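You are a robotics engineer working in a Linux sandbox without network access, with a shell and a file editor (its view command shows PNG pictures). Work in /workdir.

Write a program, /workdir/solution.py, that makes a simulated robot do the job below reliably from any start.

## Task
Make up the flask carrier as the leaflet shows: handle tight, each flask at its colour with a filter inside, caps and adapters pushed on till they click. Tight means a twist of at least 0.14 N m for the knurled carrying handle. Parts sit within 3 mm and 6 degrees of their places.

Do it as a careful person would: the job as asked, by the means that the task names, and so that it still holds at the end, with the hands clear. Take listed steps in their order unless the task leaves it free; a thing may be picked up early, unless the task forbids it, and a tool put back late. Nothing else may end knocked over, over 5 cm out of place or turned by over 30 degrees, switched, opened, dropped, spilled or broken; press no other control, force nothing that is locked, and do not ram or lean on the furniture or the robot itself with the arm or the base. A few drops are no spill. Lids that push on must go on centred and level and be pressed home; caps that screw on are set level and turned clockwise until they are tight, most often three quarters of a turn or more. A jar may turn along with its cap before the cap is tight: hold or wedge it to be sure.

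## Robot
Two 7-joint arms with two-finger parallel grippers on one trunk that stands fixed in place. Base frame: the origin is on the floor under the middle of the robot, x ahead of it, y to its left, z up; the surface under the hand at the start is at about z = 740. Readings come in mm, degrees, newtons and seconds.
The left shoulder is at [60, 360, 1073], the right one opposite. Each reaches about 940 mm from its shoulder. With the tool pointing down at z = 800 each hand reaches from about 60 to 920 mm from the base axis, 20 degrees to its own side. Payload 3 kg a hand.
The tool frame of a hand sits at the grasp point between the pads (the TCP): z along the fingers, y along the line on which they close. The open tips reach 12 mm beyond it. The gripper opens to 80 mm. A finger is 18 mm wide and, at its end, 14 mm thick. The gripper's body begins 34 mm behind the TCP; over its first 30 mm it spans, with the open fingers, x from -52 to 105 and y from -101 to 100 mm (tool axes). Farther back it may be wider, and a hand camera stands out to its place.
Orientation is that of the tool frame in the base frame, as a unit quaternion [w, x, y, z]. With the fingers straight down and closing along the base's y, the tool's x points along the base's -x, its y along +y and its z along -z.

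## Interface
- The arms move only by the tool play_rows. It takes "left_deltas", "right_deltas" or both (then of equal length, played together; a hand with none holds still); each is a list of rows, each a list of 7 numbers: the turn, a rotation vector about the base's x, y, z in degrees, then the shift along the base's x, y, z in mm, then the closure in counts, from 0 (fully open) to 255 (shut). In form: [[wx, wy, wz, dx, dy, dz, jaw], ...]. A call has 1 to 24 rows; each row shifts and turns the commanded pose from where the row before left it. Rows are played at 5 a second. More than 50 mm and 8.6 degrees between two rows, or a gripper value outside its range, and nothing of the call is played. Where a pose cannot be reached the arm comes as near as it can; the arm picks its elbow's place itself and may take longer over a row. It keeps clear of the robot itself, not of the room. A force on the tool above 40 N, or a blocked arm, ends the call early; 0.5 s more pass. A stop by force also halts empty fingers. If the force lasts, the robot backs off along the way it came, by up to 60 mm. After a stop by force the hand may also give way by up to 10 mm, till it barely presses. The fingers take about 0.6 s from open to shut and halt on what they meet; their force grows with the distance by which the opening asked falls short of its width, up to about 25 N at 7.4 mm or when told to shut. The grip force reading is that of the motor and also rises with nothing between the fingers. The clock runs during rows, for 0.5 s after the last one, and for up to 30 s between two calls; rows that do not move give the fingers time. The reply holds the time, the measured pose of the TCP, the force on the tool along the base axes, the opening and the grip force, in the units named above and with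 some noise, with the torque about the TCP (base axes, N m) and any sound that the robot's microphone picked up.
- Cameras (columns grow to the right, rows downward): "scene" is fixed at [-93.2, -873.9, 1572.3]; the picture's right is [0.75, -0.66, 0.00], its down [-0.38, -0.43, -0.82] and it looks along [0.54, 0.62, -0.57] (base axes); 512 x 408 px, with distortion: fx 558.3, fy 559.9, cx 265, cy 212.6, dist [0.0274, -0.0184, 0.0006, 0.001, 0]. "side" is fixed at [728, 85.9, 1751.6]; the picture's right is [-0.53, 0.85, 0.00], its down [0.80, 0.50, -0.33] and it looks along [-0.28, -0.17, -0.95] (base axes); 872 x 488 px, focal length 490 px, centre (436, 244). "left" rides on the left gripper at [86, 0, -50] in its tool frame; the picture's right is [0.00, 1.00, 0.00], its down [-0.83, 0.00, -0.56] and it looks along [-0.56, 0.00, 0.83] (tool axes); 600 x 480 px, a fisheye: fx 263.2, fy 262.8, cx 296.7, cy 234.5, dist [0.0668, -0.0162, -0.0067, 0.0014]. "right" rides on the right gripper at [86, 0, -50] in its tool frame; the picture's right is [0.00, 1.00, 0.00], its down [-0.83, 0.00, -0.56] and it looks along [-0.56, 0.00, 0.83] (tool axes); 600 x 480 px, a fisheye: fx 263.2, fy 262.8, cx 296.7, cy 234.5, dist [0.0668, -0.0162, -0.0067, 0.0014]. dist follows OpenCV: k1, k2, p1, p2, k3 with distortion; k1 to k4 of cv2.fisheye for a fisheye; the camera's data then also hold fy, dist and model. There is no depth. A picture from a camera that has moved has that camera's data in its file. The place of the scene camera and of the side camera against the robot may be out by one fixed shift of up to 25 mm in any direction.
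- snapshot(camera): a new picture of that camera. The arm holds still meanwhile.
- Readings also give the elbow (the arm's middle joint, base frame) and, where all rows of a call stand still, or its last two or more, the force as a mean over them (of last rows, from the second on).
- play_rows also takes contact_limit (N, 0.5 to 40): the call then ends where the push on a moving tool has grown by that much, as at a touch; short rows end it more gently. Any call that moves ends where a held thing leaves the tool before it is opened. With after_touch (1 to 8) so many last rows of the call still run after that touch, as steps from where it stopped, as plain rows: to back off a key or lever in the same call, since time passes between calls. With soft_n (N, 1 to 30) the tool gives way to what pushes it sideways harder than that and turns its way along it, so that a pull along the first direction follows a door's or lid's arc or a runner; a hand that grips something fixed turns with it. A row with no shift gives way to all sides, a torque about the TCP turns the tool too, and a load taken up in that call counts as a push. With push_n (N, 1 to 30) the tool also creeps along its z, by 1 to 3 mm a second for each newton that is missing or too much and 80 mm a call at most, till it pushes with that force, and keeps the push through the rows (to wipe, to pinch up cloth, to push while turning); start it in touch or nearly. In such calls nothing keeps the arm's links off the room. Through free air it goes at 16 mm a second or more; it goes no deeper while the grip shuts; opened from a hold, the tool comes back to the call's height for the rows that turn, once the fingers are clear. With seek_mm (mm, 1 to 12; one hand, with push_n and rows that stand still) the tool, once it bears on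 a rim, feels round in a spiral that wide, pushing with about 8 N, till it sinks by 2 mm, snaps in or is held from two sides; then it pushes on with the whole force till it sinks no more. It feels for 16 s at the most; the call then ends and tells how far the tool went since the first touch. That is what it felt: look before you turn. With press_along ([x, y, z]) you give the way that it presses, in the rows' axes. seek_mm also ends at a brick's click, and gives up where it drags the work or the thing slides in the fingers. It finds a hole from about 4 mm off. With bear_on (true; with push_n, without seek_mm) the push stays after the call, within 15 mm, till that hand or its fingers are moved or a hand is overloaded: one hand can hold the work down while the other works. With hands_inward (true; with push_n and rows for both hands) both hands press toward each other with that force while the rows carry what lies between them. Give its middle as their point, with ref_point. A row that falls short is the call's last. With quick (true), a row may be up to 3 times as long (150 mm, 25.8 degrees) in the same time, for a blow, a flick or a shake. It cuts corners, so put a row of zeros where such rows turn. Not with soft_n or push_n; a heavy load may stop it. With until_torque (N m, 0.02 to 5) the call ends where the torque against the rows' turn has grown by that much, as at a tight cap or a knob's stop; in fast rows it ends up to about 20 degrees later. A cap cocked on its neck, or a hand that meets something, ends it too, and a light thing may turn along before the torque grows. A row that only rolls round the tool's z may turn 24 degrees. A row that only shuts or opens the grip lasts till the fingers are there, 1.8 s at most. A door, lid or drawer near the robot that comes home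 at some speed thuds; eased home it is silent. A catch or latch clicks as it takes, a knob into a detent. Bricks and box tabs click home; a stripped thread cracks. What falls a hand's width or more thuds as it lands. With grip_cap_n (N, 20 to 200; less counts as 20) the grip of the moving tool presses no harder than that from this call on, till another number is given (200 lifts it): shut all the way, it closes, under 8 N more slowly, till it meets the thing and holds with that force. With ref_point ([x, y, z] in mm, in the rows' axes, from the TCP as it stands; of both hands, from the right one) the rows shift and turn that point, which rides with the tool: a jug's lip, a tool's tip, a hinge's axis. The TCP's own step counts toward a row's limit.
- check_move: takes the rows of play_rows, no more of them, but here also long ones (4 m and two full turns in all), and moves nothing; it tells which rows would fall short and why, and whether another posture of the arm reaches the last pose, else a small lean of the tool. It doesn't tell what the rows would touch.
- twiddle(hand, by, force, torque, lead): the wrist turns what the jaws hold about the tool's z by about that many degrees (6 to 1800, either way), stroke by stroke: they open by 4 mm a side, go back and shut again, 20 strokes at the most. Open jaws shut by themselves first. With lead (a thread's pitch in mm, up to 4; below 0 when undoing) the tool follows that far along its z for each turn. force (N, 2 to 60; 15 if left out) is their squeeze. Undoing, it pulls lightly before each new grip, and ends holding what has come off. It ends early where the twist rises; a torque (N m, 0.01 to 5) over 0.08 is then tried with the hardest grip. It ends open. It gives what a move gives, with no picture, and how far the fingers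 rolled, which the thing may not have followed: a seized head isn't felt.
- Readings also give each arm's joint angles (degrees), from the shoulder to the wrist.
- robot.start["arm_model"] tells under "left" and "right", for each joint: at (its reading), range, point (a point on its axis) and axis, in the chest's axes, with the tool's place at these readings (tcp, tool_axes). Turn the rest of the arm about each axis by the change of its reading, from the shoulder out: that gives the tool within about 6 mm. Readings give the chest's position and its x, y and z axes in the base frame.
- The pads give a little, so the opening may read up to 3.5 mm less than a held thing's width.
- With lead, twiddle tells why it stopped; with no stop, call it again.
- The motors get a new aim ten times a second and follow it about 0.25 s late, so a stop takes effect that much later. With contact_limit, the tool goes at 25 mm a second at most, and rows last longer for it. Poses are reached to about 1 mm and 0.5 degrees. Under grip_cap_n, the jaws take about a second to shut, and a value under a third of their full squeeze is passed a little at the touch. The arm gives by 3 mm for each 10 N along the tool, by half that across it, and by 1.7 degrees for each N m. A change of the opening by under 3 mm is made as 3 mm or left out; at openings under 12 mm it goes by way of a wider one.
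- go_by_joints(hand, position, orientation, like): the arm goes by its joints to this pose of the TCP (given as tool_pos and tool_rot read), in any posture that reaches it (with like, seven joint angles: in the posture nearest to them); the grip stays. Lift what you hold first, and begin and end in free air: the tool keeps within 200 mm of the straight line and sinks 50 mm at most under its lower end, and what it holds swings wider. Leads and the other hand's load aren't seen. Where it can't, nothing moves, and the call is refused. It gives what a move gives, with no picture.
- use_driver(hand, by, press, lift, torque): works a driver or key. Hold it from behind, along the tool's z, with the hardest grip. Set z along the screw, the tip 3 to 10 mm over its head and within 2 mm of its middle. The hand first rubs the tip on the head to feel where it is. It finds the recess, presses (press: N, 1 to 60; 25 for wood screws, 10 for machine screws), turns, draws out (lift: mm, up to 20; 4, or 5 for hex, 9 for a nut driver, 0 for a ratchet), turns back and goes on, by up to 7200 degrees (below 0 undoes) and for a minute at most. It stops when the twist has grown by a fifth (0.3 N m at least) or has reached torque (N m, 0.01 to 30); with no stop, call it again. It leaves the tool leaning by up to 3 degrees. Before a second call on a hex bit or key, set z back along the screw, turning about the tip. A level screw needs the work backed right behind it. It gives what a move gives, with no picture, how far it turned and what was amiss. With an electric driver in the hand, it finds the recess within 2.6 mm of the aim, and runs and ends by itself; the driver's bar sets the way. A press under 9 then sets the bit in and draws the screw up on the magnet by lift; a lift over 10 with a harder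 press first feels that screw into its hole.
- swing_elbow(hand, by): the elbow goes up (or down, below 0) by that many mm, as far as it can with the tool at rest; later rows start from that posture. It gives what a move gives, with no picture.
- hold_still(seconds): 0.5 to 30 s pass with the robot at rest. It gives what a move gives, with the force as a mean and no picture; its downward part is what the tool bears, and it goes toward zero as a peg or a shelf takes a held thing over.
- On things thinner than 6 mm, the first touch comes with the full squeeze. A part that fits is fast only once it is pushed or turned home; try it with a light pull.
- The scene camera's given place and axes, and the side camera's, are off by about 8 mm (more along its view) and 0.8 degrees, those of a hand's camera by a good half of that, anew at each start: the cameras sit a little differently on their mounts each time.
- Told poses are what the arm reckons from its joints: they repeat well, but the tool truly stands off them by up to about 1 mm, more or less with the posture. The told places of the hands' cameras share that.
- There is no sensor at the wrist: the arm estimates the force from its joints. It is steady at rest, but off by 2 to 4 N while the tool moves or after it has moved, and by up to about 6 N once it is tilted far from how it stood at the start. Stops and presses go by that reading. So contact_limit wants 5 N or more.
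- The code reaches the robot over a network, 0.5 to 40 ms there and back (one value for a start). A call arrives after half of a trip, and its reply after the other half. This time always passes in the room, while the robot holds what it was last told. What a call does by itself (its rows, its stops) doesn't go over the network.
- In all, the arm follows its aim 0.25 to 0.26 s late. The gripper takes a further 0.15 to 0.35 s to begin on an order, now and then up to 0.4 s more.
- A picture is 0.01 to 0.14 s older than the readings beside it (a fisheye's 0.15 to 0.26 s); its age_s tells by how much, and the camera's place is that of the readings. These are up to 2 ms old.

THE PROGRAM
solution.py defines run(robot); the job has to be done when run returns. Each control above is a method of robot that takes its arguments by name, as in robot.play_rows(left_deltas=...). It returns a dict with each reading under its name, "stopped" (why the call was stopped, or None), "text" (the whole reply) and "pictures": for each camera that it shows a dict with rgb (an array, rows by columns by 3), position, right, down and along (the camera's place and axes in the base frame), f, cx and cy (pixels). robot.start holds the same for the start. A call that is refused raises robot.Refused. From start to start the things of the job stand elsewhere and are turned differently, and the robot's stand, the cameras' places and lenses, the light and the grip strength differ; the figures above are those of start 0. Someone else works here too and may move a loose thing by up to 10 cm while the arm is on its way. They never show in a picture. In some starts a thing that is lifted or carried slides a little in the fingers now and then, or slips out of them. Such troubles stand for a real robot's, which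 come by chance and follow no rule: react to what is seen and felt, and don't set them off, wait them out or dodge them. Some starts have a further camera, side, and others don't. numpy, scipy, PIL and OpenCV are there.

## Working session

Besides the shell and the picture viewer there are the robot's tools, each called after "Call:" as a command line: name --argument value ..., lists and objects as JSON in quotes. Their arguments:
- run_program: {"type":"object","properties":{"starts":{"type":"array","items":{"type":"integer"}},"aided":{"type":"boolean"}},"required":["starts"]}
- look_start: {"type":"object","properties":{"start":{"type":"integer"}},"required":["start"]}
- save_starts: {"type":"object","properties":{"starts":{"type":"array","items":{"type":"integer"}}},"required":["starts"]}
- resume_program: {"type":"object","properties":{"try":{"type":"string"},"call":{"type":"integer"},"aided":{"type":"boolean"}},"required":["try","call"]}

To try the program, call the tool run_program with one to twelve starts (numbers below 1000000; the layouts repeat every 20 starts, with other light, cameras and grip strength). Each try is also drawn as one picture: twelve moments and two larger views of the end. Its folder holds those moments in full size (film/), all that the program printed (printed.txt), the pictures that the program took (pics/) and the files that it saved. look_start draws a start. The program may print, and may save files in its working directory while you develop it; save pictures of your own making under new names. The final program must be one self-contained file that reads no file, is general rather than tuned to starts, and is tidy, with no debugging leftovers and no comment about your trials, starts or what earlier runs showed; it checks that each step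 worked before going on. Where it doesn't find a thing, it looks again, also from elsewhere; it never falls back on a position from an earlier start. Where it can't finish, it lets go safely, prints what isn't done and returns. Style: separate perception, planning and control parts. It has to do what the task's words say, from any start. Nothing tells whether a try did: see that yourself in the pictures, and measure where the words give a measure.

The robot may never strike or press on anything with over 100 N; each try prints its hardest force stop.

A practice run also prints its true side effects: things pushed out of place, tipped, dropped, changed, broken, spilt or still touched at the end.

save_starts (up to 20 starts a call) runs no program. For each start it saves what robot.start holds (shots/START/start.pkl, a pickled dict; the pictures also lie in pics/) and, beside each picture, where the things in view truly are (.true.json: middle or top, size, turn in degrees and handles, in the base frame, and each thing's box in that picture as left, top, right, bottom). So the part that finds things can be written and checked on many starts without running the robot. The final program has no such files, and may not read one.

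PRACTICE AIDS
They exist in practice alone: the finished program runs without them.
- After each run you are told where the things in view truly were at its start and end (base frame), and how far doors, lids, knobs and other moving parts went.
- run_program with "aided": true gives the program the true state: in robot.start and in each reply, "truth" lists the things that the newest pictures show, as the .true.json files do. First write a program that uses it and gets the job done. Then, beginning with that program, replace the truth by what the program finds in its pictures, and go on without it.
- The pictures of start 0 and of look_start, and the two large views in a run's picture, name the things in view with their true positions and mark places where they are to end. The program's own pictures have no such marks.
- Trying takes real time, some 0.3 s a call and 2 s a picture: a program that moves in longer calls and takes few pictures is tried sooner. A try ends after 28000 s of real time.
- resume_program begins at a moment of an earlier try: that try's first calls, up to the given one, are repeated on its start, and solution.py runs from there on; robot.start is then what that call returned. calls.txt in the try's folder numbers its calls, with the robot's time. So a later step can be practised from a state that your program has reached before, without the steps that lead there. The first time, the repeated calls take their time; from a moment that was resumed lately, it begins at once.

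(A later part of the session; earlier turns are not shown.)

Call:
run_program --starts '[205,207,208,209,214,217,218,219,200,201,203,206]'

```text
start 205: the program ran to its end; ended at 306 s after 156 calls; force stops 0; side effects: none; picture: runs/031_start205/film.png
truly, at the start (base frame, mm): flask carrier middle [662.0, 105.0, 758.0], turned 24.0 degrees; red-taped flask middle [754.0, 337.0, 799.0], turned -88.0 degrees; white filter insert middle [545.0, -169.0, 753.0], turned -90.0 degrees; blue-taped flask middle [688.0, 336.0, 799.0], turned -88.0 degrees; white filter insert middle [545.0, -240.0, 753.0], turned -90.0 degrees; yellow-taped flask middle [757.0, 253.0, 799.0], turned -88.0 degrees; white filter insert middle [598.0, -208.0, 753.0], turned 180.0 degrees; green-taped flask middle [691.0, 252.0, 799.0], turned -88.0 degrees; white filter insert middle [677.0, -289.0, 751.0], turned -30.0 degrees; knurled carrying handle middle [798.0, -188.0, 751.0], turned -19.0 degrees; brown rubber cap middle [550.0, 332.0, 769.0], turned -88.0 degrees; angled steel adapter middle [680.0, -163.0, 790.0], turned -90.0 degrees; brown rubber cap middle [553.0, 248.0, 769.0], turned -88.0 degrees; angled steel adapter middle [680.0, -247.0, 790.0], turned -90.0 degrees; brown rubber cap middle [618.0, 334.0, 769.0], turned -88.0 degrees; angled steel adapter middle [742.0, -163.0, 790.0], turned -90.0 degrees
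truly, at the end (base frame, mm): flask carrier middle [662.0, 105.0, 758.0], turned 24.0 degrees; red-taped flask middle [754.0, 337.0, 799.0], turned -88.0 degrees; white filter insert middle [545.0, -169.0, 753.0], turned -90.0 degrees; blue-taped flask middle [688.0, 336.0, 799.0], turned -88.0 degrees; white filter insert middle [545.0, -240.0, 753.0], turned -90.0 degrees; yellow-taped flask middle [757.0, 253.0, 799.0], turned -88.0 degrees; white filter insert middle [598.0, -208.0, 753.0], turned 180.0 degrees; green-taped flask middle [691.0, 252.0, 799.0], turned -88.0 degrees; white filter insert middle [677.0, -289.0, 751.0], turned -30.0 degrees; knurled carrying handle middle [798.0, -188.0, 751.0], turned -19.0 degrees; brown rubber cap middle [550.0, 332.0, 769.0], turned -88.0 degrees; angled steel adapter middle [680.0, -163.0, 790.0], turned -90.0 degrees; brown rubber cap middle [553.0, 248.0, 769.0], turned -88.0 degrees; angled steel adapter middle [680.0, -247.0, 790.0], turned -90.0 degrees; brown rubber cap middle [618.0, 334.0, 769.0], turned -88.0 degrees; angled steel adapter middle [742.0, -163.0, 790.0], turned -90.0 degrees
handle: no way to take it was found
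handle: it lies otherwise than it seemed to
handle: no way to take it was found
handle: no way to take it was found
handle: it lies otherwise than it seemed to
handle: no way to take it was found
handle: no way to take it was found
handle: it lies otherwise than it seemed to
handle: no way to take it was found
handle: no way to take it was found
handle: no way to take it was found
handle: it lies otherwise than it seemed to
handle: no way to take it was found
handle: no way to take it was found
handle: it lies otherwise than it seemed to
handle: no way to take it was found
Stopping: the handle could not be put in place
Not done: handle, red flask at red, blue flask at blue, yellow flask at yellow, green flask at green, filter at red, filter at blue, filter at yellow, filter at green, cap at red, cap at blue, cap at yellow, cap at green, adapter at red, adapter at blue, adapter at yellow, adapter at green

start 207: the program ran to its end; ended at 1359 s after 926 calls; force stops 0; side effects: none; picture: runs/031_start207/film.png
truly, at the start (base frame, mm): flask carrier middle [544.0, 63.0, 758.0], turned -70.0 degrees; red-taped flask middle [652.0, 342.0, 799.0], turned -90.0 degrees; white filter insert middle [441.0, -168.0, 753.0], turned -94.0 degrees; blue-taped flask middle [586.0, 342.0, 799.0], turned -90.0 degrees; white filter insert middle [436.0, -239.0, 753.0], turned -94.0 degrees; yellow-taped flask middle [652.0, 258.0, 799.0], turned -90.0 degrees; white filter insert middle [501.0, -172.0, 753.0], turned -94.0 degrees; green-taped flask middle [586.0, 258.0, 799.0], turned -90.0 degrees; white filter insert middle [498.0, -272.0, 753.0], turned 56.0 degrees; knurled carrying handle middle [655.0, -218.0, 824.0], turned -94.0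 degrees; brown rubber cap middle [448.0, 342.0, 769.0], turned -90.0 degrees; angled steel adapter middle [576.0, -171.0, 790.0], turned -94.0 degrees; brown rubber cap middle [399.0, 234.0, 767.0], turned -153.0 degrees; angled steel adapter middle [571.0, -255.0, 790.0], turned -94.0 degrees; brown rubber cap middle [516.0, 342.0, 769.0], turned -90.0 degrees; angled steel adapter middle [681.0, -154.0, 749.0], turned 54.0 degrees
truly, at the end (base frame, mm): flask carrier middle [544.0, 63.0, 758.0], turned -70.0 degrees; red-taped flask middle [506.0, 164.0, 801.0], turned -114.0 degrees; white filter insert middle [527.0, 108.0, 854.0], turned -69.0 degrees; blue-taped flask middle [527.0, 108.0, 801.0], turned -118.0 degrees; white filter insert middle [507.0, 164.0, 854.0], turned -58.0 degrees; yellow-taped flask middle [561.0, 18.0, 801.0], turned 79.0 degrees; white filter insert middle [561.0, 17.0, 854.0], turned -31.0 degrees; green-taped flask middle [582.0, -38.0, 801.0], turned -94.0 degrees; white filter insert middle [582.0, -37.0, 854.0], turned 107.0 degrees; knurled carrying handle middle [544.0, 63.0, 834.0], turned -70.0 degrees; brown rubber cap middle [506.0, 164.0, 863.0], turned -114.0 degrees; angled steel adapter middle [544.0, 115.0, 911.0], turned -70.0 degrees; brown rubber cap middle [561.0, 18.0, 863.0], turned -150.0 degrees; angled steel adapter middle [523.0, 170.0, 911.0], turned -71.0 degrees; brown rubber cap middle [527.0, 108.0, 863.0], turned -115.0 degrees; angled steel adapter middle [599.0, -32.0, 911.0], turned -71.0 degrees
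filter at red: the part slipped out of the hand
adapter at red: it has shifted in the hand
adapter at green: it has shifted in the hand
adapter at green: it is turned by -6 degrees
The carrier is made up.

start 208: the program ran to its end; ended at 1930 s after 1265 calls; force stops 1, the hardest at 40 N; side effects: none; picture: runs/031_start208/film.png
truly, at the start (base frame, mm): flask carrier middle [654.0, 8.0, 758.0], turned -41.0 degrees; red-taped flask middle [816.0, 284.0, 793.0], turned 19.0 degrees; white filter insert middle [545.0, -169.0, 753.0], turned -90.0 degrees; blue-taped flask middle [686.0, 342.0, 799.0], turned -90.0 degrees; white filter insert middle [545.0, -241.0, 753.0], turned -90.0 degrees; yellow-taped flask middle [752.0, 258.0, 799.0], turned -90.0 degrees; white filter insert middle [605.0, -169.0, 753.0], turned -90.0 degrees; green-taped flask middle [686.0, 258.0, 799.0], turned -90.0 degrees; white filter insert middle [567.0, -292.0, 750.0], turned -41.0 degrees; knurled carrying handle middle [762.0, -205.0, 824.0], turned -90.0 degrees; brown rubber cap middle [548.0, 342.0, 769.0], turned -90.0 degrees; angled steel adapter middle [680.0, -163.0, 790.0], turned -90.0 degrees; brown rubber cap middle [548.0, 234.0, 769.0], turned -22.0 degrees; angled steel adapter middle [680.0, -247.0, 790.0], turned -90.0 degrees; brown rubber cap middle [616.0, 342.0, 769.0], turned -90.0 degrees; angled steel adapter middle [778.0, -155.0, 751.0], turned -137.0 degrees
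truly, at the end (base frame, mm): flask carrier middle [654.0, 8.0, 758.0], turned -41.0 degrees; red-taped flask middle [572.0, 78.0, 801.0], turned -17.0 degrees; white filter insert middle [571.0, 78.0, 854.0], turned -70.0 degrees; blue-taped flask middle [618.0, 39.0, 801.0], turned -86.0 degrees; white filter insert middle [691.0, -23.0, 854.0], turned 34.0 degrees; yellow-taped flask middle [691.0, -23.0, 801.0], turned 141.0 degrees; white filter insert middle [618.0, 39.0, 854.0], turned -116.0 degrees; green-taped flask middle [736.0, -62.0, 801.0], turned 93.0 degrees; white filter insert middle [736.0, -63.0, 854.0], turned -128.0 degrees; knurled carrying handle middle [654.0, 8.0, 834.0], turned -71.0 degrees; brown rubber cap middle [618.0, 39.0, 863.0], turned -101.0 degrees; angled steel adapter middle [629.0, 53.0, 911.0], turned -40.0 degrees; brown rubber cap middle [572.0, 78.0, 863.0], turned -70.0 degrees; angled steel adapter middle [584.0, 92.0, 911.0], turned -40.0 degrees; brown rubber cap middle [691.0, -23.0, 863.0], turned 65.0 degrees; angled steel adapter middle [748.0, -48.0, 911.0], turned -39.0 degrees
filter at red: it stuck 5 mm above its seat
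filter at red: it stuck 6 mm above its seat
filter at red: it stuck 6 mm above its seat
cap at red: the part slipped out of the hand
adapter at yellow: it is not fast yet
adapter at green: no way to take it was found
The carrier is made up.

start 209: the program ran to its end; ended at 1213 s after 844 calls; force stops 1, the hardest at 40 N; side effects: none; picture: runs/031_start209/film.png
truly, at the start (base frame, mm): flask carrier middle [525.0, -67.0, 758.0], turned 9.0 degrees; red-taped flask middle [652.0, 292.0, 799.0], turned -90.0 degrees; white filter insert middle [439.0, -223.0, 753.0], turned -85.0 degrees; blue-taped flask middle [586.0, 292.0, 799.0], turned -90.0 degrees; white filter insert middle [445.0, -294.0, 753.0], turned -85.0 degrees; yellow-taped flask middle [652.0, 208.0, 799.0], turned -90.0 degrees; white filter insert middle [498.0, -217.0, 753.0], turned -85.0 degrees; green-taped flask middle [586.0, 208.0, 799.0], turned -90.0 degrees; white filter insert middle [511.0, -313.0, 753.0], turned 122.0 degrees; knurled carrying handle middle [658.0, -239.0, 824.0], turned -85.0 degrees; brown rubber cap middle [448.0, 292.0, 769.0], turned -90.0 degrees; angled steel adapter middle [573.0, -204.0, 790.0], turned -85.0 degrees; brown rubber cap middle [429.0, 189.0, 769.0], turned -14.0 degrees; angled steel adapter middle [578.0, -325.0, 753.0], turned -81.0 degrees; brown rubber cap middle [517.0, 348.0, 766.0], turned 56.0 degrees; angled steel adapter middle [635.0, -199.0, 790.0], turned -85.0 degrees
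truly, at the end (base frame, mm): flask carrier middle [525.0, -67.0, 758.0], turned 9.0 degrees; red-taped flask middle [419.0, -83.0, 801.0], turned -127.0 degrees; white filter insert middle [573.0, -60.0, 854.0], turned 177.0 degrees; blue-taped flask middle [478.0, -74.0, 801.0], turned -111.0 degrees; yellow-taped flask middle [572.0, -60.0, 801.0], turned 129.0 degrees; white filter insert middle [631.0, -51.0, 854.0], turned -61.0 degrees; green-taped flask middle [632.0, -51.0, 801.0], turned -127.0 degrees; white filter insert middle [478.0, -74.0, 854.0], turned 159.0 degrees; knurled carrying handle middle [525.0, -67.0, 834.0], turned -66.0 degrees; brown rubber cap middle [572.0, -60.0, 863.0], turned 129.0 degrees; angled steel adapter middle [416.0, -66.0, 911.0], turned 9.0 degrees; brown rubber cap middle [478.0, -74.0, 863.0], turned -36.0 degrees; angled steel adapter middle [629.0, -33.0, 911.0], turned 10.0 degrees; brown rubber cap middle [632.0, -51.0, 863.0], turned 35.0 degrees; angled steel adapter middle [569.0, -42.0, 911.0], turned 10.0 degrees; brown rubber cap middle [419.0, -83.0, 863.0], turned -104.0 degrees
The carrier is made up.

start 214: the program ran to its end; ended at 1378 s after 958 calls; force stops 0; side effects: none; picture: runs/031_start214/film.png
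truly, at the start (base frame, mm): flask carrier middle [570.0, 10.0, 758.0], turned -160.0 degrees; red-taped flask middle [774.0, 224.0, 793.0], turned -58.0 degrees; white filter insert middle [495.0, -269.0, 753.0], turned -90.0 degrees; blue-taped flask middle [636.0, 242.0, 799.0], turned -90.0 degrees; white filter insert middle [495.0, -341.0, 753.0], turned -90.0 degrees; yellow-taped flask middle [702.0, 158.0, 799.0], turned -90.0 degrees; white filter insert middle [555.0, -269.0, 753.0], turned -90.0 degrees; green-taped flask middle [636.0, 158.0, 799.0], turned -90.0 degrees; white filter insert middle [555.0, -341.0, 753.0], turned -90.0 degrees; knurled carrying handle middle [712.0, -305.0, 824.0], turned -90.0 degrees; brown rubber cap middle [498.0, 242.0, 769.0], turned -90.0 degrees; angled steel adapter middle [630.0, -263.0, 790.0], turned -90.0 degrees; brown rubber cap middle [498.0, 158.0, 769.0], turned -90.0 degrees; angled steel adapter middle [630.0, -347.0, 790.0], turned -90.0 degrees; brown rubber cap middle [566.0, 242.0, 769.0], turned -90.0 degrees; angled steel adapter middle [740.0, -261.0, 749.0], turned 21.0 degrees
truly, at the end (base frame, mm): flask carrier middle [570.0, 10.0, 758.0], turned -160.0 degrees; red-taped flask middle [672.0, 47.0, 801.0], turned -67.0 degrees; white filter insert middle [525.0, -6.0, 854.0], turned -55.0 degrees; blue-taped flask middle [616.0, 27.0, 801.0], turned -55.0 degrees; white filter insert middle [673.0, 47.0, 854.0], turned -40.0 degrees; yellow-taped flask middle [525.0, -6.0, 801.0], turned -56.0 degrees; white filter insert middle [469.0, -28.0, 854.0], turned -70.0 degrees; green-taped flask middle [469.0, -28.0, 801.0], turned -85.0 degrees; white filter insert middle [616.0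, 27.0, 854.0], turned 80.0 degrees; knurled carrying handle middle [570.0, 10.0, 834.0], turned -169.0 degrees; brown rubber cap middle [672.0, 47.0, 863.0], turned -100.0 degrees; angled steel adapter middle [532.0, -23.0, 911.0], turned -159.0 degrees; brown rubber cap middle [525.0, -6.0, 863.0], turned -100.0 degrees; angled steel adapter middle [622.0, 10.0, 911.0], turned -160.0 degrees; brown rubber cap middle [616.0, 27.0, 863.0], turned 170.0 degrees; angled steel adapter middle [475.0, -44.0, 911.0], turned -159.0 degrees
handle: the part slipped out of the hand
handle: it has shifted in the hand
adapter at blue: the hand touched 4 mm early
The carrier is made up.

start 217: the program ran to its end; ended at 1510 s after 1001 calls; force stops 0; side effects: none; picture: runs/031_start217/film.png
truly, at the start (base frame, mm): flask carrier middle [673.0, 59.0, 758.0], turned -116.0 degrees; red-taped flask middle [838.0, 387.0, 793.0], turned -21.0 degrees; white filter insert middle [529.0, -183.0, 753.0], turned -86.0 degrees; blue-taped flask middle [686.0, 342.0, 799.0], turned -90.0 degrees; white filter insert middle [534.0, -254.0, 753.0], turned -86.0 degrees; yellow-taped flask middle [752.0, 258.0, 799.0], turned -90.0 degrees; white filter insert middle [596.0, -151.0, 753.0], turned -112.0 degrees; green-taped flask middle [686.0, 258.0, 799.0], turned -90.0 degrees; white filter insert middle [607.0, -294.0, 752.0], turned -84.0 degrees; knurled carrying handle middle [748.0, -203.0, 824.0], turned -86.0 degrees; brown rubber cap middle [547.0, 392.0, 767.0], turned 27.0 degrees; angled steel adapter middle [669.0, -126.0, 753.0], turned 106.0 degrees; brown rubber cap middle [548.0, 258.0, 769.0], turned -90.0 degrees; angled steel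 adapter middle [669.0, -251.0, 790.0], turned -86.0 degrees; brown rubber cap middle [616.0, 342.0, 769.0], turned -90.0 degrees; angled steel adapter middle [725.0, -163.0, 790.0], turned -86.0 degrees
truly, at the end (base frame, mm): flask carrier middle [673.0, 59.0, 758.0], turned -117.0 degrees; red-taped flask middle [722.0, 155.0, 801.0], turned -3.0 degrees; white filter insert middle [722.0, 155.0, 854.0], turned -26.0 degrees; blue-taped flask middle [696.0, 102.0, 801.0], turned -163.0 degrees; white filter insert middle [651.0, 15.0, 854.0], turned -69.0 degrees; yellow-taped flask middle [652.0, 16.0, 801.0], turned -58.0 degrees; white filter insert middle [695.0, 101.0, 854.0], turned 149.0 degrees; green-taped flask middle [625.0, -37.0, 801.0], turned -43.0 degrees; white filter insert middle [625.0, -37.0, 854.0], turned -139.0 degrees; knurled carrying handle middle [673.0, 59.0, 834.0], turned -56.0 degrees; brown rubber cap middle [625.0, -37.0, 863.0], turned -44.0 degrees; angled steel adapter middle [641.0, -46.0, 911.0], turned -117.0 degrees; brown rubber cap middle [722.0, 155.0, 863.0], turned -72.0 degrees; angled steel adapter middle [738.0, 146.0, 911.0], turned -118.0 degrees; brown rubber cap middle [696.0, 102.0, 863.0], turned -163.0 degrees; angled steel adapter middle [712.0, 94.0, 911.0], turned -116.0 degrees
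adapter at green: the part slipped out of the hand
The carrier is made up.

start 218: the program ran to its end; ended at 1255 s after 888 calls; force stops 0; side effects: none; picture: runs/031_start218/film.png
truly, at the start (base frame, mm): flask carrier middle [582.0, -4.0, 758.0], turned 111.0 degrees; red-taped flask middle [795.0, 263.0, 793.0], turned 104.0 degrees; white filter insert middle [495.0, -219.0, 753.0], turned -90.0 degrees; blue-taped flask middle [636.0, 292.0, 799.0], turned -90.0 degrees; white filter insert middle [495.0, -291.0, 753.0], turned -90.0 degrees; yellow-taped flask middle [702.0, 208.0, 799.0], turned -90.0 degrees; white filter insert middle [508.0, -339.0, 751.0], turned -174.0 degrees; green-taped flask middle [636.0, 208.0, 799.0], turned -90.0 degrees; white filter insert middle [633.0, -365.0, 747.0], turned -168.0 degrees; knurled carrying handle middle [712.0, -255.0, 824.0], turned -90.0 degrees; brown rubber cap middle [498.0, 292.0, 769.0], turned -90.0 degrees; angled steel adapter middle [630.0, -213.0, 790.0], turned -90.0 degrees; brown rubber cap middle [467.0, 215.0, 769.0], turned -72.0 degrees; angled steel adapter middle [630.0, -297.0, 790.0], turned -90.0 degrees; brown rubber cap middle [566.0, 292.0, 769.0], turned -90.0 degrees; angled steel adapter middle [692.0, -213.0, 790.0], turned -90.0 degrees
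truly, at the end (base frame, mm): flask carrier middle [582.0, -5.0, 758.0], turned 110.0 degrees; red-taped flask middle [620.0, -105.0, 801.0], turned 80.0 degrees; white filter insert middle [620.0, -105.0, 854.0], turned -10.0 degrees; blue-taped flask middle [599.0, -49.0, 801.0], turned -160.0 degrees; white filter insert middle [600.0, -49.0, 854.0], turned 19.0 degrees; yellow-taped flask middle [566.0, 40.0, 801.0], turned -130.0 degrees; white filter insert middle [566.0, 40.0, 854.0], turned -152.0 degrees; green-taped flask middle [544.0, 97.0, 801.0], turned -115.0 degrees; white filter insert middle [545.0, 98.0, 854.0], turned -162.0 degrees; knurled carrying handle middle [582.0, -5.0, 834.0], turned -70.0 degrees; brown rubber cap middle [566.0, 40.0, 863.0], turned -129.0 degrees; angled steel adapter middle [527.0, 91.0, 911.0], turned 109.0 degrees; brown rubber cap middle [620.0, -105.0, 863.0], turned -96.0 degrees; angled steel adapter middle [603.0, -112.0, 911.0], turned 111.0 degrees; brown rubber cap middle [544.0, 97.0, 863.0], turned -115.0 degrees; angled steel adapter middle [582.0, -55.0, 911.0], turned 110.0 degrees
filter at red: the fingers shut to 0 mm
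The carrier is made up.

start 219: the program ran to its end; ended at 1562 s after 1027 calls; force stops 0; side effects: none; picture: runs/031_start219/film.png
truly, at the start (base frame, mm): flask carrier middle [602.0, 4.0, 758.0], turned 164.0 degrees; red-taped flask middle [799.0, 293.0, 793.0], turned -25.0 degrees; white filter insert middle [495.0, -229.0, 753.0], turned -86.0 degrees; blue-taped flask middle [636.0, 292.0, 799.0], turned -90.0 degrees; white filter insert middle [500.0, -300.0, 753.0], turned -86.0 degrees; yellow-taped flask middle [702.0, 208.0, 799.0], turned -90.0 degrees; white filter insert middle [554.0, -224.0, 753.0], turned -86.0 degrees; green-taped flask middle [636.0, 208.0, 799.0], turned -90.0 degrees; white filter insert middle [552.0, -289.0, 753.0], turned -81.0 degrees; knurled carrying handle middle [714.0, -249.0, 824.0], turned -86.0 degrees; brown rubber cap middle [498.0, 292.0, 769.0], turned -90.0 degrees; angled steel adapter middle [629.0, -213.0, 790.0], turned -86.0 degrees; brown rubber cap middle [498.0, 208.0, 769.0], turned -90.0 degrees; angled steel adapter middle [635.0, -296.0, 790.0], turned -86.0 degrees; brown rubber cap middle [566.0, 292.0, 769.0], turned -90.0 degrees; angled steel adapter middle [718.0, -187.0, 749.0], turned -126.0 degrees
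truly, at the end (base frame, mm): flask carrier middle [602.0, 4.0, 758.0], turned 164.0 degrees; red-taped flask middle [705.0, -26.0, 801.0], turned -71.0 degrees; white filter insert middle [705.0, -26.0, 854.0], turned -72.0 degrees; blue-taped flask middle [648.0, -9.0, 801.0], turned -75.0 degrees; white filter insert middle [648.0, -9.0, 854.0], turned 34.0 degrees; yellow-taped flask middle [556.0, 17.0, 801.0], turned -109.0 degrees; white filter insert middle [555.0, 17.0, 854.0], turned -87.0 degrees; green-taped flask middle [499.0, 35.0, 801.0], turned -112.0 degrees; white filter insert middle [499.0, 35.0, 854.0], turned -74.0 degrees; knurled carrying handle middle [602.0, 4.0, 834.0], turned -32.0 degrees; brown rubber cap middle [556.0, 17.0, 863.0], turned -107.0 degrees; angled steel adapter middle [700.0, -43.0, 911.0], turned 163.0 degrees; brown rubber cap middle [705.0, -26.0, 863.0], turned -106.0 degrees; angled steel adapter middle [643.0, -26.0, 911.0], turned 163.0 degrees; brown rubber cap middle [499.0, 35.0, 863.0], turned -112.0 degrees; angled steel adapter middle [493.0, 18.0, 911.0], turned 164.0 degrees
handle: the part slipped out of the hand
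cap at blue: the part slipped out of the hand
adapter at blue: it has shifted in the hand
adapter at green: the hand touched 4 mm early
adapter at green: it is turned by 5 degrees
The carrier is made up.

start 200: the program ran to its end; ended at 1407 s after 974 calls; force stops 0; side effects: none; picture: runs/031_start200/film.png
truly, at the start (base frame, mm): flask carrier middle [567.0, 0.0, 758.0], turned 150.0 degrees; red-taped flask middle [657.0, 290.0, 799.0], turned -93.0 degrees; white filter insert middle [445.0, -219.0, 753.0], turned -90.0 degrees; blue-taped flask middle [591.0, 294.0, 799.0], turned -93.0 degrees; white filter insert middle [445.0, -291.0, 753.0], turned -90.0 degrees; yellow-taped flask middle [652.0, 206.0, 799.0], turned -93.0 degrees; white filter insert middle [505.0, -219.0, 753.0], turned -90.0 degrees; green-taped flask middle [586.0, 210.0, 799.0], turned -93.0 degrees; white filter insert middle [491.0, -339.0, 751.0], turned 56.0 degrees; knurled carrying handle middle [662.0, -255.0, 824.0], turned -90.0 degrees; brown rubber cap middle [453.0, 302.0, 769.0], turned -93.0 degrees; angled steel adapter middle [580.0, -213.0, 790.0], turned -90.0 degrees; brown rubber cap middle [448.0, 219.0, 769.0], turned -93.0 degrees; angled steel adapter middle [581.0, -344.0, 751.0], turned -93.0 degrees; brown rubber cap middle [521.0, 298.0, 769.0], turned -93.0 degrees; angled steel adapter middle [642.0, -213.0, 790.0], turned -90.0 degrees
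truly, at the end (base frame, mm): flask carrier middle [567.0, 0.0, 758.0], turned 149.0 degrees; red-taped flask middle [660.0, -56.0, 801.0], turned -169.0 degrees; white filter insert middle [525.0, 24.0, 854.0], turned -90.0 degrees; blue-taped flask middle [609.0, -25.0, 801.0], turned -124.0 degrees; white filter insert middle [661.0, -56.0, 854.0], turned -90.0 degrees; yellow-taped flask middle [525.0, 24.0, 801.0], turned -110.0 degrees; white filter insert middle [609.0, -25.0, 854.0], turned 12.0 degrees; green-taped flask middle [474.0, 54.0, 801.0], turned -110.0 degrees; white filter insert middle [474.0, 55.0, 854.0], turned -2.0 degrees; knurled carrying handle middle [567.0, 0.0, 834.0], turned -75.0 degrees; brown rubber cap middle [525.0, 24.0, 863.0], turned -107.0 degrees; angled steel adapter middle [651.0, -71.0, 911.0], turned 148.0 degrees; brown rubber cap middle [660.0, -56.0, 863.0], turned -123.0 degrees; angled steel adapter middle [516.0, 9.0, 911.0], turned 149.0 degrees; brown rubber cap middle [474.0, 54.0, 863.0], turned -137.0 degrees; angled steel adapter middle [599.0, -40.0, 911.0], turned 149.0 degrees
cap at green: the fingers shut to 0 mm
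adapter at green: the hand touched 5 mm early
adapter at green: it has shifted in the hand
The carrier is made up.

start 201: the program ran to its end; ended at 1365 s after 971 calls; force stops 0; side effects: none; picture: runs/031_start201/film.png
truly, at the start (base frame, mm): flask carrier middle [542.0, -44.0, 758.0], turned 0.0 degrees; red-taped flask middle [662.0, 168.0, 799.0], turned -93.0 degrees; white filter insert middle [445.0, -319.0, 753.0], turned -90.0 degrees; blue-taped flask middle [596.0, 172.0, 799.0], turned -93.0 degrees; white filter insert middle [445.0, -391.0, 753.0], turned -90.0 degrees; yellow-taped flask middle [657.0, 84.0, 799.0], turned -93.0 degrees; white filter insert middle [681.0, -268.0, 750.0], turned -111.0 degrees; green-taped flask middle [591.0, 88.0, 799.0], turned -93.0 degrees; white filter insert middle [514.0, -326.0, 753.0], turned -173.0 degrees; knurled carrying handle middle [662.0, -355.0, 824.0], turned -90.0 degrees; brown rubber cap middle [458.0, 180.0, 769.0], turned -93.0 degrees; angled steel adapter middle [604.0, -264.0, 751.0], turned 88.0 degrees; brown rubber cap middle [451.0, 113.0, 769.0], turned 77.0 degrees; angled steel adapter middle [529.0, -401.0, 755.0], turned -134.0 degrees; brown rubber cap middle [524.0, 192.0, 769.0], turned 80.0 degrees; angled steel adapter middle [642.0, -313.0, 790.0], turned -90.0 degrees
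truly, at the end (base frame, mm): flask carrier middle [542.0, -44.0, 758.0], turned -1.0 degrees; red-taped flask middle [434.0, -43.0, 801.0], turned -124.0 degrees; white filter insert middle [434.0, -43.0, 854.0], turned -62.0 degrees; blue-taped flask middle [495.0, -44.0, 801.0], turned -124.0 degrees; yellow-taped flask middle [590.0, -45.0, 801.0], turned 149.0 degrees; white filter insert middle [650.0, -46.0, 854.0], turned -111.0 degrees; green-taped flask middle [650.0, -46.0, 801.0], turned -109.0 degrees; white filter insert middle [590.0, -45.0, 854.0], turned -21.0 degrees; knurled carrying handle middle [542.0, -44.0, 834.0], turned -61.0 degrees; brown rubber cap middle [495.0, -44.0, 863.0], turned -125.0 degrees; angled steel adapter middle [590.0, -27.0, 911.0], turned 0.0 degrees; brown rubber cap middle [590.0, -45.0, 863.0], turned -57.0 degrees; angled steel adapter middle [495.0, -26.0, 911.0], turned -1.0 degrees; brown rubber cap middle [434.0, -43.0, 863.0], turned 51.0 degrees; angled steel adapter middle [434.0, -25.0, 911.0], turned 0.0 degrees; brown rubber cap middle [650.0, -46.0, 863.0], turned -108.0 degrees
adapter at yellow: it is turned by -5 degrees
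The carrier is made up.

start 203: the program ran to its end; ended at 1218 s after 838 calls; force stops 0; side effects: none; picture: runs/031_start203/film.png
truly, at the start (base frame, mm): flask carrier middle [554.0, -20.0, 758.0], turned 57.0 degrees; red-taped flask middle [743.0, 303.0, 793.0], turned -77.0 degrees; white filter insert middle [454.0, -225.0, 753.0], turned -87.0 degrees; blue-taped flask middle [586.0, 292.0, 799.0], turned -90.0 degrees; white filter insert middle [458.0, -297.0, 753.0], turned -87.0 degrees; yellow-taped flask middle [652.0, 208.0, 799.0], turned -90.0 degrees; white filter insert middle [514.0, -222.0, 753.0], turned -87.0 degrees; green-taped flask middle [586.0, 208.0, 799.0], turned -90.0 degrees; white filter insert middle [534.0, -277.0, 753.0], turned 20.0 degrees; knurled carrying handle middle [673.0, -249.0, 824.0], turned -87.0 degrees; brown rubber cap middle [448.0, 292.0, 769.0], turned -90.0 degrees; angled steel adapter middle [589.0, -212.0, 790.0], turned -87.0 degrees; brown rubber cap middle [419.0, 226.0, 769.0], turned -89.0 degrees; angled steel adapter middle [597.0, -347.0, 749.0], turned -118.0 degrees; brown rubber cap middle [520.0, 343.0, 767.0], turned -75.0 degrees; angled steel adapter middle [651.0, -208.0, 790.0], turned -87.0 degrees
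truly, at the end (base frame, mm): flask carrier middle [554.0, -20.0, 758.0], turned 57.0 degrees; red-taped flask middle [496.0, -111.0, 801.0], turned -155.0 degrees; white filter insert middle [496.0, -111.0, 854.0], turned -76.0 degrees; blue-taped flask middle [527.0, -60.0, 801.0], turned -63.0 degrees; white filter insert middle [528.0, -60.0, 854.0], turned -90.0 degrees; yellow-taped flask middle [580.0, 21.0, 801.0], turned 177.0 degrees; white filter insert middle [613.0, 70.0, 854.0], turned -32.0 degrees; green-taped flask middle [612.0, 70.0, 801.0], turned -170.0 degrees; white filter insert middle [580.0, 21.0, 854.0], turned -136.0 degrees; knurled carrying handle middle [554.0, -20.0, 834.0], turned -63.0 degrees; brown rubber cap middle [580.0, 21.0, 863.0], turned 177.0 degrees; angled steel adapter middle [481.0, -101.0, 911.0], turned 57.0 degrees; brown rubber cap middle [496.0, -111.0, 863.0], turned -122.0 degrees; angled steel adapter middle [597.0, 80.0, 911.0], turned 59.0 degrees; brown rubber cap middle [612.0, 70.0, 863.0], turned -168.0 degrees; angled steel adapter middle [564.0, 30.0, 911.0], turned 58.0 degrees
The carrier is made up.

start 206: the program ran to its end; ended at 1362 s after 967 calls; force stops 0; side effects: none; picture: runs/031_start206/film.png
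truly, at the start (base frame, mm): flask carrier middle [545.0, -63.0, 758.0], turned -153.0 degrees; red-taped flask middle [735.0, 203.0, 793.0], turned -160.0 degrees; white filter insert middle [445.0, -319.0, 753.0], turned -90.0 degrees; blue-taped flask middle [585.0, 183.0, 799.0], turned -90.0 degrees; white filter insert middle [445.0, -391.0, 753.0], turned -90.0 degrees; yellow-taped flask middle [651.0, 99.0, 799.0], turned -90.0 degrees; white filter insert middle [590.0, -439.0, 751.0], turned -60.0 degrees; green-taped flask middle [585.0, 99.0, 799.0], turned -90.0 degrees; white filter insert middle [505.0, -391.0, 753.0], turned -90.0 degrees; knurled carrying handle middle [662.0, -355.0, 824.0], turned -90.0 degrees; brown rubber cap middle [447.0, 183.0, 769.0], turned -90.0 degrees; angled steel adapter middle [555.0, -273.0, 752.0], turned 100.0 degrees; brown rubber cap middle [447.0, 99.0, 769.0], turned -90.0 degrees; angled steel adapter middle [580.0, -397.0, 790.0], turned -90.0 degrees; brown rubber cap middle [515.0, 183.0, 769.0], turned -90.0 degrees; angled steel adapter middle [642.0, -313.0, 790.0], turned -90.0 degrees
truly, at the end (base frame, mm): flask carrier middle [545.0, -63.0, 758.0], turned -152.0 degrees; red-taped flask middle [640.0, -12.0, 801.0], turned -163.0 degrees; white filter insert middle [641.0, -13.0, 854.0], turned -32.0 degrees; blue-taped flask middle [587.0, -40.0, 801.0], turned 177.0 degrees; white filter insert middle [502.0, -85.0, 854.0], turned -63.0 degrees; yellow-taped flask middle [503.0, -85.0, 801.0], turned -92.0 degrees; white filter insert middle [449.0, -113.0, 854.0], turned 51.0 degrees; green-taped flask middle [449.0, -114.0, 801.0], turned -106.0 degrees; white filter insert middle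 [587.0, -40.0, 854.0], turned 87.0 degrees; knurled carrying handle middle [545.0, -63.0, 834.0], turned -62.0 degrees; brown rubber cap middle [449.0, -114.0, 863.0], turned -122.0 degrees; angled steel adapter middle [511.0, -101.0, 911.0], turned -151.0 degrees; brown rubber cap middle [587.0, -40.0, 863.0], turned -168.0 degrees; angled steel adapter middle [649.0, -28.0, 911.0], turned -153.0 degrees; brown rubber cap middle [503.0, -86.0, 863.0], turned -108.0 degrees; angled steel adapter middle [596.0, -56.0, 911.0], turned -153.0 degrees
adapter at blue: the part slipped out of the hand
adapter at blue: it is not fast yet
The carrier is made up.
```

```bash
cd /workdir; head -70 runs/031_start205/debug.txt | cut -c1-220; ls runs/031_start205/pics | head -60
```

```text
   #58 t91 survey cpu 42 {'left': [2.1, -1.6, 5.8], 'right': [-0.3, 3.4, -4.9]} fixtures [[648.0, -204.0, 753.0], [654.0, 292.0, 743.0], [926.0, 19.0, 869.0]]
       carrier  at [661.7 104.6 758. ] tilt 0.0
       handle  at [ 798.2 -187.5  751.9] tilt 87.3
       adapter hole at [ 679.7 -245.8  788.9] tilt 4.1
       adapter hole at [ 741.3 -245.6  788.8] tilt 4.0
       adapter hole at [ 679.7 -162.   788.6] tilt 4.5
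       adapter hole at [ 740.9 -161.9  789. ] tilt 4.0
       filter  at [ 545.  -168.5  753.9] tilt 1.3
       filter  at [ 598.2 -206.6  754.5] tilt 3.6
       filter  at [ 545.  -239.7  754.8] tilt 1.5
       filter  at [ 677.  -288.6  750.4] tilt 13.4
       red flask  at [754.8 337.1 799.9] tilt 0.2
       blue flask  at [689.1 335.7 799.4] tilt 0.1
       yellow flask  at [757.3 253.2 798.3] tilt 0.1
       green flask  at [691.3 251.6 798.7] tilt 0.2
       cap  at [550.9 331.4 768.5] tilt 0.6
       cap  at [618.8 333.4 767.8] tilt 0.6
       cap  at [553.3 247.8 768.1] tilt 0.5
       cap  at [621.1 249.6 767.9] tilt 0.5
   #58 t91 == state 0: handle
handle: no way to take it was found
   #58 t91 == state 1: handle
   #66 t111 discover handle 1/1 5s
   #66 t111 choose 8.6s right tilt 0 pt [  0.   0. 132.] depth 0.0 open 1.0 yaw 10 lean 0 cost 54.6
   #72 t126 confirm True q 0.37 at [ 797.6 -187.6  751.2] tilt 86.5
handle: it lies otherwise than it seemed to
   #72 t126 == state 2: handle
handle: no way to take it was found
   #72 t126 == state 3: handle
   #79 t139 discover handle 1/1 3s
handle: no way to take it was found
   #79 t139 == state 4: handle
   #85 t151 discover handle 1/1 4s
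   #85 t151 choose 6.3s right tilt 0 pt [  0.   0. 132.] depth 0.0 open 1.0 yaw -10 lean 0 cost 54.7
   #91 t166 confirm True q 0.41 at [ 797.8 -187.6  751.4] tilt 86.3
handle: it lies otherwise than it seemed to
   #91 t166 == state 5: handle
handle: no way to take it was found
   #91 t166 == state 6: handle
   #98 t179 discover handle 1/1 4s
handle: no way to take it was found
   #98 t179 == state 7: handle
   #104 t192 discover handle 1/1 3s
   #104 t192 choose 6.1s right tilt 0 pt [  0.   0. 132.] depth 0.0 open 1.0 yaw 10 lean 0 cost 53.2
   #110 t205 confirm True q 0.34 at [ 797.7 -187.4  751.2] tilt 86.5
handle: it lies otherwise than it seemed to
   #110 t205 == state 8: handle
handle: no way to take it was found
   #110 t205 == state 9: handle
   #117 t217 discover handle 1/1 4s
handle: no way to take it was found
   #117 t217 == state 10: handle
   #123 t230 discover handle 1/1 4s
handle: no way to take it was found
   #123 t230 == state 11: handle
   #129 t242 discover handle 1/1 3s
   #129 t242 choose 6.1s right tilt 0 pt [  0.   0. 132.] depth 0.0 open 1.0 yaw 10 lean 0 cost 52.7
   #135 t256 confirm True q 0.35 at [ 797.6 -187.6  751.2] tilt 86.5
handle: it lies otherwise than it seemed to
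   #135 t256 == state 12: handle
handle: no way to take it was found
   #135 t256 == state 13: handle
   #142 t268 discover handle 1/1 4s
handle: no way to take it was found
   #142 t268 == state 14: handle
   #148 t282 discover handle 1/1 4s
   #148 t282 choose 7.2s right tilt 0 pt [  0.   0. 132.] depth 0.0 open 1.0 yaw 10 lean 0 cost 53.0
   #154 t296 confirm True q 0.35 at [ 798.  -187.6  751.2] tilt 86.5
handle: it lies otherwise than it seemed to
   #154 t296 == state 15: handle
000_left.json
000_left.png
000_right.json
000_right.png
000_scene.json
000_scene.png
000_side.json
000_side.png
006_right.json
006_right.png
010_right.json
010_right.png
014_right.json
014_right.png
017_right.json
017_right.png
021_right.json
021_right.png
025_right.json
025_right.png
028_right.json
028_right.png
032_right.json
032_right.png
035_right.json
035_right.png
042_left.json
042_left.png
046_left.json
046_left.png
050_left.json
050_left.png
053_left.json
053_left.png
057_left.json
057_left.png
061_left.json
061_left.png
064_left.json
064_left.png
067_left.json
067_left.png
071_left.json
071_left.png
078_right.json
078_right.png
081_right.json
081_right.png
085_right.json
085_right.png
089_right.json
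089_right.png
094_right.json
094_right.png
097_right.json
097_right.png
101_right.json
101_right.png
104_right.json
104_right.png
```

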